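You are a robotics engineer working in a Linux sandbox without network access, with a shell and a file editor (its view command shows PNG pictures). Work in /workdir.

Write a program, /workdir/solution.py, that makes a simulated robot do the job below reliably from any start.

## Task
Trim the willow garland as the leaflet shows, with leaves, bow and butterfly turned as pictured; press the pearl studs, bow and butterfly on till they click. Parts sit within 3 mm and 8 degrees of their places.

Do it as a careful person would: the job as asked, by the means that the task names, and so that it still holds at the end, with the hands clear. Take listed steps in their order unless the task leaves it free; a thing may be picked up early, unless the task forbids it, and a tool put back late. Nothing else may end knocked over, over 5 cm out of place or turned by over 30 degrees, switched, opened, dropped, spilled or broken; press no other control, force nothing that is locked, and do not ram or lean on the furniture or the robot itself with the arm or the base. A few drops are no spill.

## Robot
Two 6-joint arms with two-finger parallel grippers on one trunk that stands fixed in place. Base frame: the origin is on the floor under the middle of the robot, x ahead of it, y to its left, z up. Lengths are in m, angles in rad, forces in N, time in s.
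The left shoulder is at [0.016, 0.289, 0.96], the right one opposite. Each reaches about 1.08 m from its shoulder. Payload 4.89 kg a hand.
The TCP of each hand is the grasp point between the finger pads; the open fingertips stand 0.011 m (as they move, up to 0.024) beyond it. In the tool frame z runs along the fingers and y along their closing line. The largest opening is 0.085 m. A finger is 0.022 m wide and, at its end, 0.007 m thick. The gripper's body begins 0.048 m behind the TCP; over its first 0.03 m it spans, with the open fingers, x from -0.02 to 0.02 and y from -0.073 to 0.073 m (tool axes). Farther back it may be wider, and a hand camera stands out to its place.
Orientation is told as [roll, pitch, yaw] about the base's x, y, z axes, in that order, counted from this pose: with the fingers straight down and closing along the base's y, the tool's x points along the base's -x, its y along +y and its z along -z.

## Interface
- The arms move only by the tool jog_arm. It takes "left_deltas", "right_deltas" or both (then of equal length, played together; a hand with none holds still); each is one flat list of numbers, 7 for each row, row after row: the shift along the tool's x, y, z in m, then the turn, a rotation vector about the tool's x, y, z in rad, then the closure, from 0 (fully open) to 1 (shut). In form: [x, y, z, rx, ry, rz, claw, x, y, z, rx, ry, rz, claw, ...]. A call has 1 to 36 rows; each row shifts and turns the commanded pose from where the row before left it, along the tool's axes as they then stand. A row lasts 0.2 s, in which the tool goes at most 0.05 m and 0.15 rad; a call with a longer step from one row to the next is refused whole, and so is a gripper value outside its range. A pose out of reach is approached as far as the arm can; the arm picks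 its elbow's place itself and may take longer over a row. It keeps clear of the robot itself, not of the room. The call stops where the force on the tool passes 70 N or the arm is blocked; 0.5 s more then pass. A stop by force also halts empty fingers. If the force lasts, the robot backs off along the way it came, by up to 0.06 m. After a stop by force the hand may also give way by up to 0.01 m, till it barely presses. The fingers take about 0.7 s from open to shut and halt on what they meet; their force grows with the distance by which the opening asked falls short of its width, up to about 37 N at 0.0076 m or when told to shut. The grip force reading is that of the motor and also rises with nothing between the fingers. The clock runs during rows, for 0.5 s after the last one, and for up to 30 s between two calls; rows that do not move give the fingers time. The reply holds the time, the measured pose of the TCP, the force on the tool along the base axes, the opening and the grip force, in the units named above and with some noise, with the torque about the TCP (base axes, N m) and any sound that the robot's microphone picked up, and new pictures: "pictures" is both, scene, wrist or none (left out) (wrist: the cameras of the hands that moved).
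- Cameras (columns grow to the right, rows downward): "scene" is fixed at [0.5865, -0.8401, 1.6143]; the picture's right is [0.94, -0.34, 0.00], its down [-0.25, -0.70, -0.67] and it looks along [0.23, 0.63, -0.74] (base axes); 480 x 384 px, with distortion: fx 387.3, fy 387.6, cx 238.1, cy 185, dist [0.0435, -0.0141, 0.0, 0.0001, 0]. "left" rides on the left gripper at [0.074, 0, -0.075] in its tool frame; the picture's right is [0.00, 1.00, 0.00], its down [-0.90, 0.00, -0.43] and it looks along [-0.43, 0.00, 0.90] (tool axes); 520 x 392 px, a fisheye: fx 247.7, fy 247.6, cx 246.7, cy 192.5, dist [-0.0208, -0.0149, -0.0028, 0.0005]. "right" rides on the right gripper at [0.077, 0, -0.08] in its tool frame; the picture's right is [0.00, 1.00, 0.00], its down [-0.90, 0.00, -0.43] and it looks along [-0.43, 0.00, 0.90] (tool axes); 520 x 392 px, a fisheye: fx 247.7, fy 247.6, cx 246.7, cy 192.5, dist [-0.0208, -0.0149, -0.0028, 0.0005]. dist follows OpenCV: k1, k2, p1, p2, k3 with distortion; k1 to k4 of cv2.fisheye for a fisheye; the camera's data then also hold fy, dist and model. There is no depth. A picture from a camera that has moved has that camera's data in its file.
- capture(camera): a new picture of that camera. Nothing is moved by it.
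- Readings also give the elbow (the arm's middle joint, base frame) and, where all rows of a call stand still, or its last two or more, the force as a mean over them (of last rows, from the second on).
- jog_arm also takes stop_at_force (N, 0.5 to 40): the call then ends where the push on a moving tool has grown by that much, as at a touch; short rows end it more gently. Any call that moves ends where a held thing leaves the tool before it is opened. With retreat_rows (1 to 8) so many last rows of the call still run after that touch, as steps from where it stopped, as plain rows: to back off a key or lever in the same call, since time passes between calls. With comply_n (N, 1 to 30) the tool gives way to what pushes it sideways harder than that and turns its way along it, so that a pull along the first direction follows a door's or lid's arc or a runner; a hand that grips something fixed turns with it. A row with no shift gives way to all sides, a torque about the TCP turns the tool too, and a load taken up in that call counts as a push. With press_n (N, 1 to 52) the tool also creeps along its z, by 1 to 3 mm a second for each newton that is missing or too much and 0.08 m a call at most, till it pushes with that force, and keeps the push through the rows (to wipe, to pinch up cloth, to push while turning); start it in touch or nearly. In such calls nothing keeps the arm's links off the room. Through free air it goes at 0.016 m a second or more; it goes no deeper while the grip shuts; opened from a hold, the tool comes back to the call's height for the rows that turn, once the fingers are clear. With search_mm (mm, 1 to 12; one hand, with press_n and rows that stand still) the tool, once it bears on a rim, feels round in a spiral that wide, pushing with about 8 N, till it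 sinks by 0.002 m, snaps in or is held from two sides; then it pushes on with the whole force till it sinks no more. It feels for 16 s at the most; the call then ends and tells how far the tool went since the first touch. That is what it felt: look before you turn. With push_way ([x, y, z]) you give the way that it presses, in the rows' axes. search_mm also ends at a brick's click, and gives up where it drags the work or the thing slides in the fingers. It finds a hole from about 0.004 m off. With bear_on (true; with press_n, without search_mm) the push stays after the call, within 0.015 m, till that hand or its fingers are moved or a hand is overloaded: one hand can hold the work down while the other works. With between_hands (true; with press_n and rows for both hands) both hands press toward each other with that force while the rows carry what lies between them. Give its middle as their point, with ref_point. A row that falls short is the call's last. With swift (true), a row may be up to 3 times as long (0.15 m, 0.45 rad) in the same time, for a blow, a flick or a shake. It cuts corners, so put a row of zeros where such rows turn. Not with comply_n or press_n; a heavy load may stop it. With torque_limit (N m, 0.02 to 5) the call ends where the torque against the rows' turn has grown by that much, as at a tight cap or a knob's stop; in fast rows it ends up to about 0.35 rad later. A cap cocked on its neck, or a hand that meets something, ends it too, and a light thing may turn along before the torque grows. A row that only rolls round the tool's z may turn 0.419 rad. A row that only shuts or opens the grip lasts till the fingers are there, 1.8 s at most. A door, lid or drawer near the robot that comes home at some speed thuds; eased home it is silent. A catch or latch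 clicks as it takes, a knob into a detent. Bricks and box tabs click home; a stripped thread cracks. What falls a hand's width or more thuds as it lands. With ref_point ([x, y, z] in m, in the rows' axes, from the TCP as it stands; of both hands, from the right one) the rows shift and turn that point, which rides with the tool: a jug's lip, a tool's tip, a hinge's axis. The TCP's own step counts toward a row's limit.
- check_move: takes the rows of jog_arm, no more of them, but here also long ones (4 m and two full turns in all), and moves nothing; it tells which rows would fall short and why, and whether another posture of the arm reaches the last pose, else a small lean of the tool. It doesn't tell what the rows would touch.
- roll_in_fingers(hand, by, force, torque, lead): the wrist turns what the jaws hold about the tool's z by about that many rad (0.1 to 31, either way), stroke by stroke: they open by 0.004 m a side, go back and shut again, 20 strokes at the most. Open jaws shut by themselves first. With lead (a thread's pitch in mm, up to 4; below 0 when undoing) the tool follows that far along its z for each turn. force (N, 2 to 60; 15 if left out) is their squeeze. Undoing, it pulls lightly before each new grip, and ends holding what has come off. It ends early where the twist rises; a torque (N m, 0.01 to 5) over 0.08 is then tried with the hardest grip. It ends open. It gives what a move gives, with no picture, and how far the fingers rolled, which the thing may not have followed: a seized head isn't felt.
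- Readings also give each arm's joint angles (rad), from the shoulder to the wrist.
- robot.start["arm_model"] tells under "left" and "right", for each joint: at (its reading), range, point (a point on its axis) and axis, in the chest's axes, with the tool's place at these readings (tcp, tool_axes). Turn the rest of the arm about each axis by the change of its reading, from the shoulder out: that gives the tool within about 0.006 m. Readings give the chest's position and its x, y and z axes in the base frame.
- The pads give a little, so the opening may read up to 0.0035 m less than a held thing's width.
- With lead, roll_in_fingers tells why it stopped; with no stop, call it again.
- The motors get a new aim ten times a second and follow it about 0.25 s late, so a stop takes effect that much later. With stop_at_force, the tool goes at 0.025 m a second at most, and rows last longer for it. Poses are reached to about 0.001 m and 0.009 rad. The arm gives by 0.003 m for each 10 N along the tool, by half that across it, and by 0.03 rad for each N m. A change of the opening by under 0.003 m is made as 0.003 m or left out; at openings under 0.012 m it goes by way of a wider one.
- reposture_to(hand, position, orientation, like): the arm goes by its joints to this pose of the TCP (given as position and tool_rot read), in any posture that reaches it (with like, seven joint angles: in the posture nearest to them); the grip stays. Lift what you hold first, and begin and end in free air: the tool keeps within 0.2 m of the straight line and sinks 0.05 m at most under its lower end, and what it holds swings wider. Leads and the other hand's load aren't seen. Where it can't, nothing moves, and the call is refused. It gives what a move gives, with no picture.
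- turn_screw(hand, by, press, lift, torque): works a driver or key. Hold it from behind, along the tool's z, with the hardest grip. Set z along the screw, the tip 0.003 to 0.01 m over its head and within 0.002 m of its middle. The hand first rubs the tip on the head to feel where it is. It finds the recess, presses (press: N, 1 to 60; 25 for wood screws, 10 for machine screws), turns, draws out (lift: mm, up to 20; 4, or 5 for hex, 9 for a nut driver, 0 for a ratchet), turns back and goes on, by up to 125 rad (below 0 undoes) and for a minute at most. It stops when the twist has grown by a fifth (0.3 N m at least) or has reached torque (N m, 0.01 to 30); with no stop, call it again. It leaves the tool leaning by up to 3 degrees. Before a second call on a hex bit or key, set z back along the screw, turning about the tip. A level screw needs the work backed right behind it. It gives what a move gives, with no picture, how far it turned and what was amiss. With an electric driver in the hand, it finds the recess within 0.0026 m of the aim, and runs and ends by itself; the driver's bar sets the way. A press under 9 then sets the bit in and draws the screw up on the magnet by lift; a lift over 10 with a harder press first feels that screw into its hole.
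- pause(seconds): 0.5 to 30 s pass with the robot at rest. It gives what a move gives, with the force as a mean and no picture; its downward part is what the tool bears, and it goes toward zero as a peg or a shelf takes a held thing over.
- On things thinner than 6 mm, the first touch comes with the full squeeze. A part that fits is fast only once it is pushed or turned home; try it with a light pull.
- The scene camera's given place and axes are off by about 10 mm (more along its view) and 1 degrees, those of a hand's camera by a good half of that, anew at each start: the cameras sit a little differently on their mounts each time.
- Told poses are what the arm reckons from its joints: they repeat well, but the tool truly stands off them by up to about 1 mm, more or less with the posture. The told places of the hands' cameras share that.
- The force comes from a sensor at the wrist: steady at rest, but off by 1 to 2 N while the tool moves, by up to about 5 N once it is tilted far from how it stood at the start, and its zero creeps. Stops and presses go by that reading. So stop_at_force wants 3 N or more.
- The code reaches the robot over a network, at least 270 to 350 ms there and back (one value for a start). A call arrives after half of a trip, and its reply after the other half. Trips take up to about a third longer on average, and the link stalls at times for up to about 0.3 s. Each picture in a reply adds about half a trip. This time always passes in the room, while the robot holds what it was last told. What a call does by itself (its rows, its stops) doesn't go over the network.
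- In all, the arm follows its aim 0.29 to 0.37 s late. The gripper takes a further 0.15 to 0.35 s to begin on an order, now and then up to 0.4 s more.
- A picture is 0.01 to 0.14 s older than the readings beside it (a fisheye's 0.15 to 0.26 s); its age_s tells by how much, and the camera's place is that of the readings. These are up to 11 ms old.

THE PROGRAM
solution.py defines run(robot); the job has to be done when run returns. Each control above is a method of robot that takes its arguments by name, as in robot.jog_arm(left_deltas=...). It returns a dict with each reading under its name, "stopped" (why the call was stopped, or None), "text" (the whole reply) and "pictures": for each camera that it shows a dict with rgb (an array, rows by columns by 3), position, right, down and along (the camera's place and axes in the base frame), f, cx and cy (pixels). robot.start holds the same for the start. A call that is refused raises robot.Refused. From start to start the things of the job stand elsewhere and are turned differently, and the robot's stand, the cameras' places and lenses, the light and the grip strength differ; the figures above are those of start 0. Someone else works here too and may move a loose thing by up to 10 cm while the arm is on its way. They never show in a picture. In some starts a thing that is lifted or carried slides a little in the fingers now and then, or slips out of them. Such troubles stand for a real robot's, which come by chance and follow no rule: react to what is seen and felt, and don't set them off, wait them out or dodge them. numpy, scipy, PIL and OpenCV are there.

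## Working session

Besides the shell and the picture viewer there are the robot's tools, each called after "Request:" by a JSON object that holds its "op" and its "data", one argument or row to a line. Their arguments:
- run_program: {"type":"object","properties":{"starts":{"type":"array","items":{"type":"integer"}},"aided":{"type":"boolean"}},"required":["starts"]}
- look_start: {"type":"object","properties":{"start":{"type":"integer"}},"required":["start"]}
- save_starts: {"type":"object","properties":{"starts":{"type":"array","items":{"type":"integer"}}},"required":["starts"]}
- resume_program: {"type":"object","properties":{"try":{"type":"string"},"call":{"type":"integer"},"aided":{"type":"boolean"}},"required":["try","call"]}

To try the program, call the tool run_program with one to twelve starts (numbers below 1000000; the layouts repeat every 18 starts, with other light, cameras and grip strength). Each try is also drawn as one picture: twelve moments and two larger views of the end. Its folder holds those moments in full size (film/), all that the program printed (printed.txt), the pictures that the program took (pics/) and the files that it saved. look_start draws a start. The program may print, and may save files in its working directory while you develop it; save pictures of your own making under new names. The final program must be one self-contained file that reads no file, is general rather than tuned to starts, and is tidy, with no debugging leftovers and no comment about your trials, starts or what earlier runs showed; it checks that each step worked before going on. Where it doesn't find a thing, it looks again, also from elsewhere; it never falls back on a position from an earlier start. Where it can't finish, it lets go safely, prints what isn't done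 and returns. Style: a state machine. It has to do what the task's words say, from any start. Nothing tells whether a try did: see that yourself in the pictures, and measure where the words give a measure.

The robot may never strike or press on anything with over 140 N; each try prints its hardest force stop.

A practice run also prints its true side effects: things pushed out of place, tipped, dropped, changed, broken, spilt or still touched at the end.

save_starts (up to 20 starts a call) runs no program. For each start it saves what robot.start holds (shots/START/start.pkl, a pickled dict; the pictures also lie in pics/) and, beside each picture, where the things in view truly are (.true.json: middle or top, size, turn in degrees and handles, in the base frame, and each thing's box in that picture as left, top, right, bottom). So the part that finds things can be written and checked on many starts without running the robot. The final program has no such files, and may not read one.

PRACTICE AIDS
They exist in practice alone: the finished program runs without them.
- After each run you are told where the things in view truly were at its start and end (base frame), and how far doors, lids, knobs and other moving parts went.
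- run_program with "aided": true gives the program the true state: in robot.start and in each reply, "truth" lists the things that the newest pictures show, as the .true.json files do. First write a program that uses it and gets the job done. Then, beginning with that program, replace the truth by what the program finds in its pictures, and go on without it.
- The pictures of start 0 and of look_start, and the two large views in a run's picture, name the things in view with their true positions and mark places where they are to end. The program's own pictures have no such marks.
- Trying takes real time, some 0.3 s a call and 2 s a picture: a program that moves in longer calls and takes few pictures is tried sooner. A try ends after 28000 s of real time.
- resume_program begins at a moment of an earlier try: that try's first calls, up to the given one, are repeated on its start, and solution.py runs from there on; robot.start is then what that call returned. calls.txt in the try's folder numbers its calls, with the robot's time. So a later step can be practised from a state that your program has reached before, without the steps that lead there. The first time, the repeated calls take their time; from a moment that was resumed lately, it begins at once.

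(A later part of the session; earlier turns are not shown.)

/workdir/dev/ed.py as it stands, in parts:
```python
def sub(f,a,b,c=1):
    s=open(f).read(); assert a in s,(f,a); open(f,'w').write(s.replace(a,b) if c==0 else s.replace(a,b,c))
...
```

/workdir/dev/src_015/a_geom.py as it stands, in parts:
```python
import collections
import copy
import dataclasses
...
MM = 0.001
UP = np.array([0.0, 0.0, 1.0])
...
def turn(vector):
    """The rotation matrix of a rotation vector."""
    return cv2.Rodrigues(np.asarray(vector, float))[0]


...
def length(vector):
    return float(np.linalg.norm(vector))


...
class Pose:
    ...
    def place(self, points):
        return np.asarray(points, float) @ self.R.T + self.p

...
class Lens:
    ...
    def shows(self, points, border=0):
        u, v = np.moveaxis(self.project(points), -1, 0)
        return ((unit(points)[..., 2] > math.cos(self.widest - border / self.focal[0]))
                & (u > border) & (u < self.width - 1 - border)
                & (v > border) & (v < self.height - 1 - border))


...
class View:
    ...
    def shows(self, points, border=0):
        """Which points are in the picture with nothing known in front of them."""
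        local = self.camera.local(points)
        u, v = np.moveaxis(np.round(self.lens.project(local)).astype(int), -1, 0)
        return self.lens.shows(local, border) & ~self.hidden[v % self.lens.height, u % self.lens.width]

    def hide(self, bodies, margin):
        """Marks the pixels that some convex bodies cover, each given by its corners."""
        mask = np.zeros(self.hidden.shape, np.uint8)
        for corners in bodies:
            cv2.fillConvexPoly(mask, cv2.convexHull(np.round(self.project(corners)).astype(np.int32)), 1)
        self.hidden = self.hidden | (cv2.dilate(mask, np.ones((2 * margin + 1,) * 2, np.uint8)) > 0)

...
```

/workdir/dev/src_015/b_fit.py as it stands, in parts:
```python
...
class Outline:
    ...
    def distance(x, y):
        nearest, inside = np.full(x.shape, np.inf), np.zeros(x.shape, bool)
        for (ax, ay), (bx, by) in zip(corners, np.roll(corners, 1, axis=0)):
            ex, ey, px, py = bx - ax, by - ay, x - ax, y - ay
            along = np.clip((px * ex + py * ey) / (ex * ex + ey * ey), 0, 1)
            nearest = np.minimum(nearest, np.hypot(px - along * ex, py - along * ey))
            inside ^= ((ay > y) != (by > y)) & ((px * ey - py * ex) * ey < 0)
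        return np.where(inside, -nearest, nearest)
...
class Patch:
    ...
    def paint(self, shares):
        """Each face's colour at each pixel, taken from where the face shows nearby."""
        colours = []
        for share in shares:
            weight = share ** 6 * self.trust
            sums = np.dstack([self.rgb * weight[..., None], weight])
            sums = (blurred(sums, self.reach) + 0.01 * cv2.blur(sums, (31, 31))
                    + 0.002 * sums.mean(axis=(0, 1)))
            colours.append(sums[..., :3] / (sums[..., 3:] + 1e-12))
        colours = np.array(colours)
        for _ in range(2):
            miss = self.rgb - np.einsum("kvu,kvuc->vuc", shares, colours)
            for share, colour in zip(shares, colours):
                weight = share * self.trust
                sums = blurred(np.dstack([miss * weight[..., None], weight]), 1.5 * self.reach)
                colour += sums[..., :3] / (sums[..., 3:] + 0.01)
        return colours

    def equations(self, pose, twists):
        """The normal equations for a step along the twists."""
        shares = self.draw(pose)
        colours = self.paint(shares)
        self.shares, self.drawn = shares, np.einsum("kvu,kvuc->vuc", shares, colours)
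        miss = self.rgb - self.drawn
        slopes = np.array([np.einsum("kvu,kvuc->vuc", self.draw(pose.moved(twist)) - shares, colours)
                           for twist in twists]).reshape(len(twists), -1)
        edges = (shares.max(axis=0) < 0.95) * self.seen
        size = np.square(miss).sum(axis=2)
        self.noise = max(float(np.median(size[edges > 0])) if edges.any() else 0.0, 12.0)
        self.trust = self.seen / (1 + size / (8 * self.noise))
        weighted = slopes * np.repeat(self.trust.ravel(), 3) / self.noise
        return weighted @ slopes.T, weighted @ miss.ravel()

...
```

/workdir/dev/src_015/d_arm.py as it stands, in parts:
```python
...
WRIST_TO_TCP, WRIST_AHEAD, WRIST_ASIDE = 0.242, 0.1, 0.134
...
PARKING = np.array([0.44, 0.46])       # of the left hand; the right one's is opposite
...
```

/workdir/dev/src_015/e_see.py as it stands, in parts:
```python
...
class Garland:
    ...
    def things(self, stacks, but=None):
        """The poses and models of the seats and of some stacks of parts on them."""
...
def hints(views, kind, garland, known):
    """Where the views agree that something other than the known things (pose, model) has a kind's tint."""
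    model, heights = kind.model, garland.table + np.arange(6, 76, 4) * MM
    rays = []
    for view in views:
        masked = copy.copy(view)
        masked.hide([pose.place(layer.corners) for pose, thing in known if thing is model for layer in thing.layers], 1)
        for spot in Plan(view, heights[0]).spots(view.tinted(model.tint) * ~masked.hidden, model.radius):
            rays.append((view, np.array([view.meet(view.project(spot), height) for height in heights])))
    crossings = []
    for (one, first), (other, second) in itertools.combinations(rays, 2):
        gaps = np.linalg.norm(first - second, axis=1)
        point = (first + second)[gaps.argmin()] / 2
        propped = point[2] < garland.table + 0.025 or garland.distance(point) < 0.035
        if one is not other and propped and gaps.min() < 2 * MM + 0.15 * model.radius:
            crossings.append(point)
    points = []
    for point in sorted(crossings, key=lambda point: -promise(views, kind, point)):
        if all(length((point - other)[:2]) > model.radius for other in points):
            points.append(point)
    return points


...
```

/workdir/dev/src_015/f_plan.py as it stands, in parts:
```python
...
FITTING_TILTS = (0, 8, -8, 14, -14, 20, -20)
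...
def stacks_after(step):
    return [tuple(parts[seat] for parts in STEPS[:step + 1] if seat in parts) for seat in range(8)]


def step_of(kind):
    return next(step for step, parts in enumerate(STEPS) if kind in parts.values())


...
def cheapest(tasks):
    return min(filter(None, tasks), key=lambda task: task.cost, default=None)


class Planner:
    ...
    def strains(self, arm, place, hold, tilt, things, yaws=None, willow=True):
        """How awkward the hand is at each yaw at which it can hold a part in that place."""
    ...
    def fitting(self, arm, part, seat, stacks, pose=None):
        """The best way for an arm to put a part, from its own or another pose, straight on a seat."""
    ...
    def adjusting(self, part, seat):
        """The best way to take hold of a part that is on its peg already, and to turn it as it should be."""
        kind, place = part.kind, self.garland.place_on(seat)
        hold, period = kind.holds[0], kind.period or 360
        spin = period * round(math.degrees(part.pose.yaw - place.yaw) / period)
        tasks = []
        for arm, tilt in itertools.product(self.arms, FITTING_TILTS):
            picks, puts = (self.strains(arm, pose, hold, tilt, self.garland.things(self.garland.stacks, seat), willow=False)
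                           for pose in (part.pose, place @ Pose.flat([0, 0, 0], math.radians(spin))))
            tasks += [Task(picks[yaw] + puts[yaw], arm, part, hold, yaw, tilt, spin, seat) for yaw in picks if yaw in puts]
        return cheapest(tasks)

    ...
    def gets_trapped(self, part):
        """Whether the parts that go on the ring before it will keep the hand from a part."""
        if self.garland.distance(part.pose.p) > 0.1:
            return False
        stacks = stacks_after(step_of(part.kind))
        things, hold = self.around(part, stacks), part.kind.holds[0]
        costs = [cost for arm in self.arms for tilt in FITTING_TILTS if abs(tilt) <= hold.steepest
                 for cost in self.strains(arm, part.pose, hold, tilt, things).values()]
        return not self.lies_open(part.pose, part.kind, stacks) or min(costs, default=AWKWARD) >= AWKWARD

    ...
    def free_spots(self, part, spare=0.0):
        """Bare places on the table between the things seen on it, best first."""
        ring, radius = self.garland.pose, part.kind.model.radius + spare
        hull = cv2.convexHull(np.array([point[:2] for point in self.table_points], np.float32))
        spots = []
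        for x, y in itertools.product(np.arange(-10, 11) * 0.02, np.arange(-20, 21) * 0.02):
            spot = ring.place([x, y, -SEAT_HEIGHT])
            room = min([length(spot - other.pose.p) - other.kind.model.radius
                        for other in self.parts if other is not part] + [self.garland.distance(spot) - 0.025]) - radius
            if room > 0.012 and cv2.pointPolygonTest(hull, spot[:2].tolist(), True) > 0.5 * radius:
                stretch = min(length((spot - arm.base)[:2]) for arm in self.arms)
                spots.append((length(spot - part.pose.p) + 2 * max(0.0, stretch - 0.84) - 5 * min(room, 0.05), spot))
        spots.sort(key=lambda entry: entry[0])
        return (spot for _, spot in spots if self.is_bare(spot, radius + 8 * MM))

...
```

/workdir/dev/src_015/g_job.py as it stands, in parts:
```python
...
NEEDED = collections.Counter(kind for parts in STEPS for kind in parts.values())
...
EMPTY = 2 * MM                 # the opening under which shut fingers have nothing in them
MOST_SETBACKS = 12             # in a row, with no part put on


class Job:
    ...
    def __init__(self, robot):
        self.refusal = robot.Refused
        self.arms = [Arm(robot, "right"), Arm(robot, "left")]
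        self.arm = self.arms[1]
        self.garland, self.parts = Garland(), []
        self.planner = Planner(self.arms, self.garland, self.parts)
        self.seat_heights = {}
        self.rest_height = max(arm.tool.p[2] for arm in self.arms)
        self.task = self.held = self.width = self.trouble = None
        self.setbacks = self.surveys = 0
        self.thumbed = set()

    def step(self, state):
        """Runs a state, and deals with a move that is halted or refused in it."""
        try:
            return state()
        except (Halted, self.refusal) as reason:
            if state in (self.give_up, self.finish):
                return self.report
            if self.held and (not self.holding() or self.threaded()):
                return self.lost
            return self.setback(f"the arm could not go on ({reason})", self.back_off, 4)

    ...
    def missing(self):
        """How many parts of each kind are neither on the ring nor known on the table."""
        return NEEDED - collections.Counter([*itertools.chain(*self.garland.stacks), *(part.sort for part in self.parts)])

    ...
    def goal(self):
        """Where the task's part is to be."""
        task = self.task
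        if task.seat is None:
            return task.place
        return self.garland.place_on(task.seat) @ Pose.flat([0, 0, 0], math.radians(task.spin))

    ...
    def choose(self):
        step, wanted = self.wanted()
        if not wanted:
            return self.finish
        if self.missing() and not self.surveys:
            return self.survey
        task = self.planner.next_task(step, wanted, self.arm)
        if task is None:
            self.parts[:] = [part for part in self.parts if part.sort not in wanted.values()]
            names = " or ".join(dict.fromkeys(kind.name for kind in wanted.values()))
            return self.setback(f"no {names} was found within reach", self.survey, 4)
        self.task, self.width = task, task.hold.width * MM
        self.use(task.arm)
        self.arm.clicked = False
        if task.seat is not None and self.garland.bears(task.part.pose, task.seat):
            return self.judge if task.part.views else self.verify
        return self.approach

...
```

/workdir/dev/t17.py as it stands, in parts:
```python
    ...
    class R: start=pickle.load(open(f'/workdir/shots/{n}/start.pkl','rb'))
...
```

View /workdir/v/a.png

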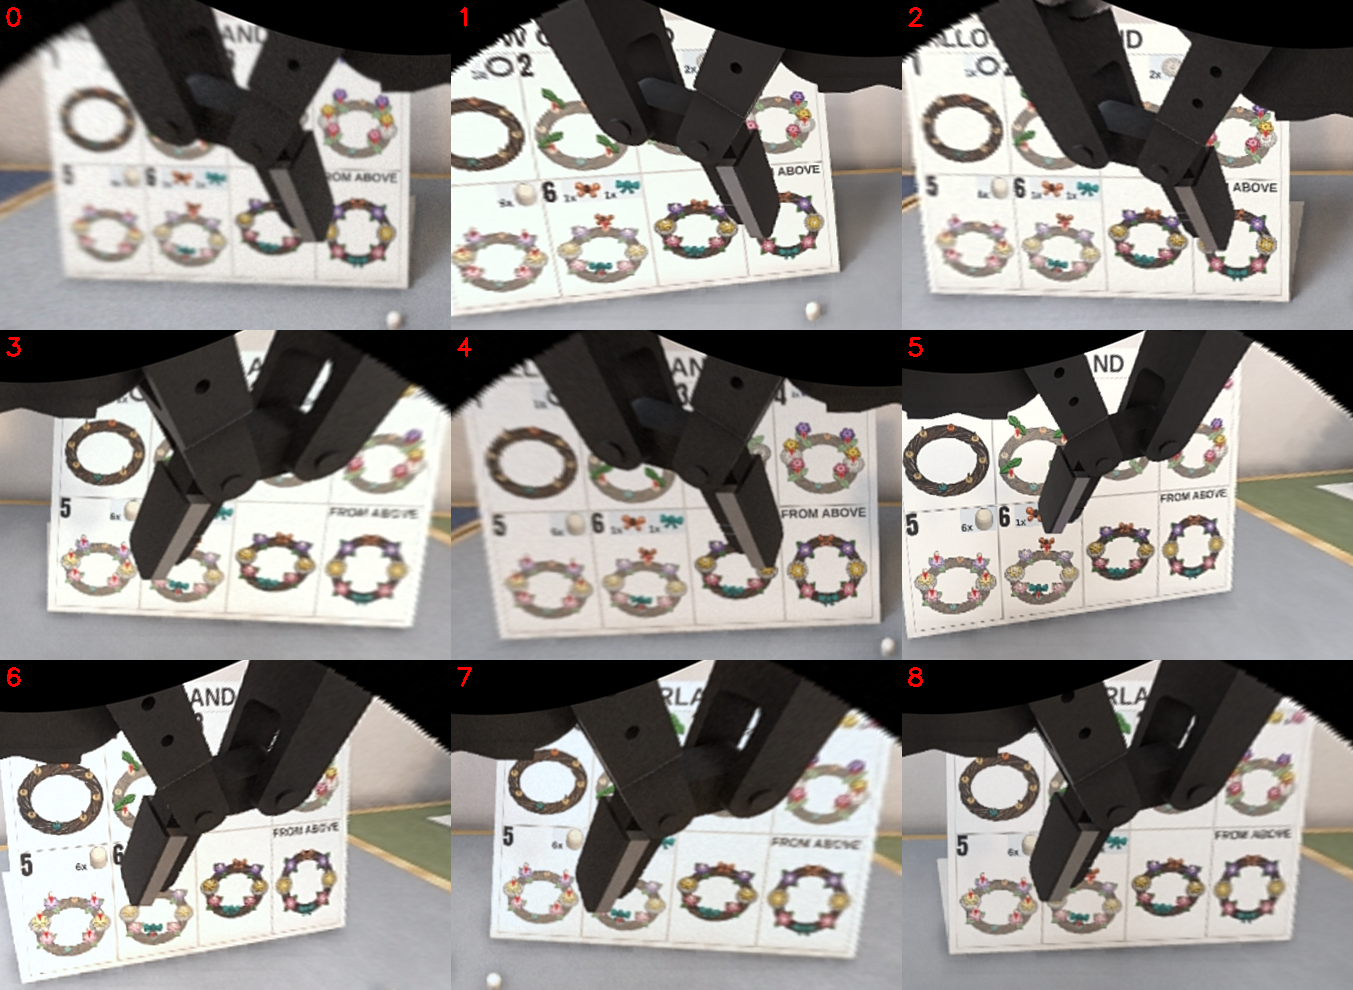

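View /workdir/v/b.png

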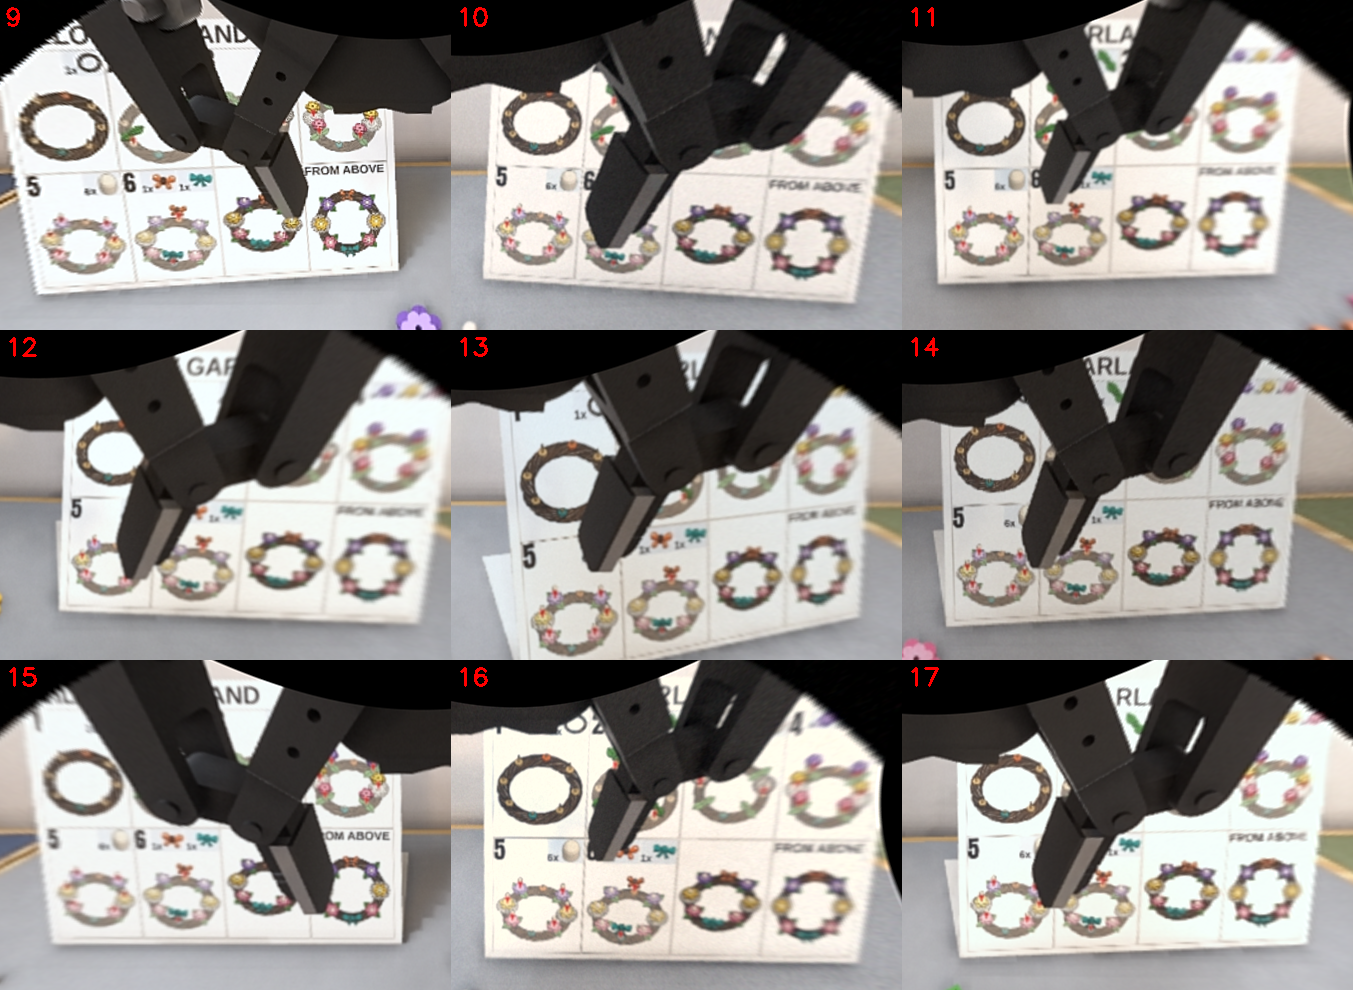

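```bash
cd /workdir; awk 'length > 118 {print FILENAME": "FNR": "length": "$0}' src/*.py; cat > dev/unused.py <<'EOF'
import ast,re,glob
s=''.join(open(f).read() for f in sorted(glob.glob('/workdir/src/*.py'))); t=ast.parse(s); names=set()
for n in ast.walk(t):
    if isinstance(n,(ast.FunctionDef,ast.ClassDef)): names.add(n.name)
    if isinstance(n,ast.Name) and isinstance(n.ctx,ast.Store): names.add(n.id)
    if isinstance(n,ast.Attribute) and isinstance(n.ctx,ast.Store): names.add(n.attr)
    if isinstance(n,ast.arg): names.add(n.arg)
    if isinstance(n,ast.alias): names.add(n.name)
loads={n.id for n in ast.walk(t) if isinstance(n,ast.Name) and isinstance(n.ctx,ast.Load)}|{n.attr for n in ast.walk(t) if isinstance(n,ast.Attribute) and isinstance(n.ctx,ast.Load)}
print('unused',sorted(names-loads))
for f in ast.walk(t):
    if isinstance(f,ast.FunctionDef):
        st={n.id for n in ast.walk(f) if isinstance(n,ast.Name) and isinstance(n.ctx,ast.Store)}|{a.arg for a in f.args.args}
        ld={n.id for n in ast.walk(f) if isinstance(n,ast.Name) and isinstance(n.ctx,ast.Load)}
        if st-ld-{'_','self'}: print(f.name,st-ld-{'_','self'})
EOF
python dev/unused.py; grep -n "drawn\b" src/*.py | head -20
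```

```text
src/d_arm.py: 35: 125: WRIST_BLOCK = MM * np.array([[x, y, z] for z, half in ((-90, 38), (-280, 62)) for x in (-half, half) for y in (-half, half)])
src/d_arm.py: 102: 120:         room = min(length((pose.p - back * pose.R[:, 2])[:2] - PARKING * [1, -self.side]) for back in (0, WRIST_TO_TCP))
src/e_see.py: 318: 120:         masked.hide([pose.place(layer.corners) for pose, thing in known if thing is model for layer in thing.layers], 1)
src/e_see.py: 389: 120:         if propped.likeness > part.likeness + 0.04 and (propped.pose.lean > 0.06 or propped.pose.p[2] > table + 2 * MM):
src/e_see.py: 398: 121:     views = sorted((view for view in views if view.shows(point, 12)), key=lambda view: length(view.camera.p - point))[:4]
src/f_plan.py: 99: 119:         return {yaw: cost + 100 * max(0.0, 10 * MM - gap) for (yaw, cost), gap in zip(costs.items(), gaps) if gap > MM}
src/f_plan.py: 135: 124:             picks, puts = (self.strains(arm, pose, hold, tilt, self.garland.things(self.garland.stacks, seat), willow=False)
src/f_plan.py: 137: 123:             tasks += [Task(picks[yaw] + puts[yaw], arm, part, hold, yaw, tilt, spin, seat) for yaw in picks if yaw in puts]
src/f_plan.py: 196: 119:                         for other in self.parts if other is not part] + [self.garland.distance(spot) - 0.025]) - radius
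src/f_plan.py: 208: 119:             return cheapest(self.fitting(arm, part, seat, stacks_after(step_of(part.kind)), pose) for arm in self.arms)
src/f_plan.py: 229: 121:             costs = [[length(part.pose.p - seat_on(self.garland.pose, seat).p) ** 2 for part in parts] for seat in seats]
src/g_job.py: 97: 122:         return NEEDED - collections.Counter([*itertools.chain(*self.garland.stacks), *(part.sort for part in self.parts)])
src/g_job.py: 343: 129:         frame, body = turn(UP * (self.goal().yaw + math.radians(self.task.yaw))), self.held.place(self.task.part.kind.model.hull)
unused ['_', '__call__', '__init__', '__matmul__', 'numpy']
paint {'colour'}
src/b_fit.py:200:        self.shares, self.drawn = shares, np.einsum("kvu,kvuc->vuc", shares, colours)
src/b_fit.py:201:        miss = self.rgb - self.drawn
src/b_fit.py:220:        drawn, near = self.sketch(pose)
src/b_fit.py:224:        return correlation(drawn[near], self.view.tinted(self.model.tint)[self.window][near])
src/b_fit.py:232:        drawn = np.tensordot(shares, np.array(list(self.model.colours.values()), np.float32), (0, 0))
src/b_fit.py:233:        return correlation(drawn[inside].sum(axis=1), self.rgb[inside].sum(axis=1))
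src/b_fit.py:280:    drawn, near = patch.sketch(pose)
src/b_fit.py:286:    field, drawn, mask = np.atleast_3d(field), np.atleast_3d(drawn), np.atleast_3d(near).astype(np.float32)
src/b_fit.py:287:    drawn = (drawn - drawn[near].mean(axis=0)) * mask
src/b_fit.py:289:    for channel in range(drawn.shape[2]):
src/b_fit.py:291:        product += cv2.matchTemplate(seen, drawn[..., channel], cv2.TM_CCORR)
src/b_fit.py:294:    _, likeness, _, best = cv2.minMaxLoc(product / (np.sqrt(np.abs(spread)) * length(drawn) + 1e-6))
src/d_arm.py:112:        """The pose, drawn towards the arm's base as far as needed."""
src/e_see.py:209:    """A view redrawn from straight above, as if everything lay at one height."""
```

```bash
cd /workdir; cat > /tmp/e1.py <<'EOF'
exec(open('/workdir/dev/ed.py').read())
sub('src/a_geom.py','import collections\n','''"""Trims a willow garland as its leaflet shows.

The hand cameras are first calibrated on the ring's pegs. Parts are found by fitting shape models to
the pictures. Each part is then taken, measured in the fingers, lowered over its peg by touch, pressed
till it clicks if it is a snap part, and checked from above. The class Job at the end is the state machine.
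"""
import collections
''')
sub('src/b_fit.py','''        self.shares, self.drawn = shares, np.einsum("kvu,kvuc->vuc", shares, colours)
        miss = self.rgb - self.drawn
''','''        miss = self.rgb - np.einsum("kvu,kvuc->vuc", shares, colours)
''')
sub('src/b_fit.py','''        self.noise = max(''','''        noise = max(''')
sub('src/b_fit.py','self.noise','noise',0)
sub('src/d_arm.py','''(-280, 62)) for x in (-half, half) for y in (-half, half)])''','''(-280, 62))
                             for x in (-half, half) for y in (-half, half)])''')
sub('src/d_arm.py','''        room = min(length((pose.p - back * pose.R[:, 2])[:2] - PARKING * [1, -self.side]) for back in (0, WRIST_TO_TCP))
''','''        other_hand = PARKING * [1, -self.side]
        room = min(length((pose.p - back * pose.R[:, 2])[:2] - other_hand) for back in (0, WRIST_TO_TCP))
''')
sub('src/e_see.py','''    rays = []
    for view in views:
        masked = copy.copy(view)
        masked.hide([pose.place(layer.corners) for pose, thing in known if thing is model for layer in thing.layers], 1)
''','''    others = [pose.place(layer.corners) for pose, thing in known if thing is model for layer in thing.layers]
    rays = []
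    for view in views:
        masked = copy.copy(view)
        masked.hide(others, 1)
''')
sub('src/e_see.py','''        if propped.likeness > part.likeness + 0.04 and (propped.pose.lean > 0.06 or propped.pose.p[2] > table + 2 * MM):
''','''        raised = propped.pose.lean > 0.06 or propped.pose.p[2] > table + 2 * MM
        if raised and propped.likeness > part.likeness + 0.04:
''')
sub('src/e_see.py','''    views = sorted((view for view in views if view.shows(point, 12)), key=lambda view: length(view.camera.p - point))[:4]
''','''    views = [view for view in views if view.shows(point, 12)]
    views = sorted(views, key=lambda view: length(view.camera.p - point))[:4]
''')
sub('src/f_plan.py','''        return {yaw: cost + 100 * max(0.0, 10 * MM - gap) for (yaw, cost), gap in zip(costs.items(), gaps) if gap > MM}
''','''        return {yaw: costs[yaw] + 100 * max(0.0, 10 * MM - gap) for yaw, gap in zip(costs, gaps) if gap > MM}
''')
sub('src/f_plan.py','''        tasks = []
        for arm, tilt in itertools.product(self.arms, FITTING_TILTS):
            picks, puts = (self.strains(arm, pose, hold, tilt, self.garland.things(self.garland.stacks, seat), willow=False)
''','''        things, tasks = list(self.garland.things(self.garland.stacks, seat)), []
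        for arm, tilt in itertools.product(self.arms, FITTING_TILTS):
            picks, puts = (self.strains(arm, pose, hold, tilt, things, willow=False)
''')
sub('src/f_plan.py','''tilt, spin, seat) for yaw in picks if yaw in puts]''','''tilt, spin, seat)
                      for yaw in picks if yaw in puts]''')
sub('src/f_plan.py','''            room = min([length(spot - other.pose.p) - other.kind.model.radius
                        for other in self.parts if other is not part] + [self.garland.distance(spot) - 0.025]) - radius
''','''            gaps = [length(spot - other.pose.p) - other.kind.model.radius for other in self.parts if other is not part]
            room = min([*gaps, self.garland.distance(spot) - 0.025]) - radius
'''.replace("for other in self.parts if other is not part]","for other in others]"))
sub('src/f_plan.py','''        spots = []
        for x, y in itertools.product(np.arange(-10''','''        others, spots = [other for other in self.parts if other is not part], []
        for x, y in itertools.product(np.arange(-10''')
sub('src/f_plan.py','''            return cheapest(self.fitting(arm, part, seat, stacks_after(step_of(part.kind)), pose) for arm in self.arms)
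''','''            stacks = stacks_after(step_of(part.kind))
            return cheapest(self.fitting(arm, part, seat, stacks, pose) for arm in self.arms)
''')
sub('src/f_plan.py','''.p) ** 2 for part in parts] for seat in seats]''','''.p) ** 2 for part in parts]
                     for seat in seats]''')
sub('src/g_job.py','''        return NEEDED - collections.Counter([*itertools.chain(*self.garland.stacks), *(part.sort for part in self.parts)])
''','''        known = itertools.chain(*self.garland.stacks, (part.sort for part in self.parts))
        return NEEDED - collections.Counter(known)
''')
sub('src/g_job.py','''        frame, body = turn(UP * (self.goal().yaw + math.radians(self.task.yaw))), self.held.place(self.task.part.kind.model.hull)
''','''        frame = turn(UP * (self.goal().yaw + math.radians(self.task.yaw)))
        body = self.held.place(self.task.part.kind.model.hull)
''')
sub('src/g_job.py','''        """Runs a state, and deals with a move that is halted or refused in it."""
        try:
            return state()
        except (Halted, self.refusal) as reason:''','''        """Runs a state, and deals with a halted or refused move, or a fit that breaks down, in it."""
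        try:
            return state()
        except (Halted, self.refusal, ValueError, cv2.error) as reason:''')
sub('src/g_job.py','f"the arm could not go on ({reason})"','f"the step was broken off ({reason})"')
sub('src/g_job.py','''MOST_SETBACKS = 12             # in a row, with no part put on
''','''MOST_SETBACKS = 12             # in a row, with no part put on
MOST_TASKS = 90                # in the whole job
''')
sub('src/g_job.py','self.setbacks = self.surveys = 0','self.setbacks = self.surveys = self.tasks = 0')
sub('src/g_job.py','''        if self.missing() and not self.surveys:
            return self.survey
''','''        if self.missing() and not self.surveys:
            return self.survey
        self.tasks += 1
        if self.tasks > MOST_TASKS:
            self.trouble = "the job is not getting on"
            return self.give_up
''')
EOF
python /tmp/e1.py; awk 'length > 118 {print FILENAME": "FNR": "length": "$0}' src/*.py; python dev/unused.py; sh dev/build.sh; sh dev/par.sh dev/t17.py | md5sum; sh dev/par.sh dev/t17.py | grep -c STUCK; python dev/t23.py 015_start78 74-77 015_start84 45-48
```

```text
unused ['_', '__call__', '__init__', '__matmul__', 'numpy']
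paint {'colour'}
f2b73eb262b99615529aa84892c38436  -
0
74-77 hints [[936.0, -204.0, 6.0]]
   purple flower 0.95 [ 936.5 -203.6] z0.0 lean0 yaw48 flat
   2s
45-48 hints [[847.0, -606.0, 6.0], [926.0, -487.0, 6.0], [797.0, -717.0, 6.0], [849.0, -423.0, 10.0]]
   lace frill 0.81 [ 849.3 -606.5] z0.0 lean0 yaw-1 flat
   8s
```

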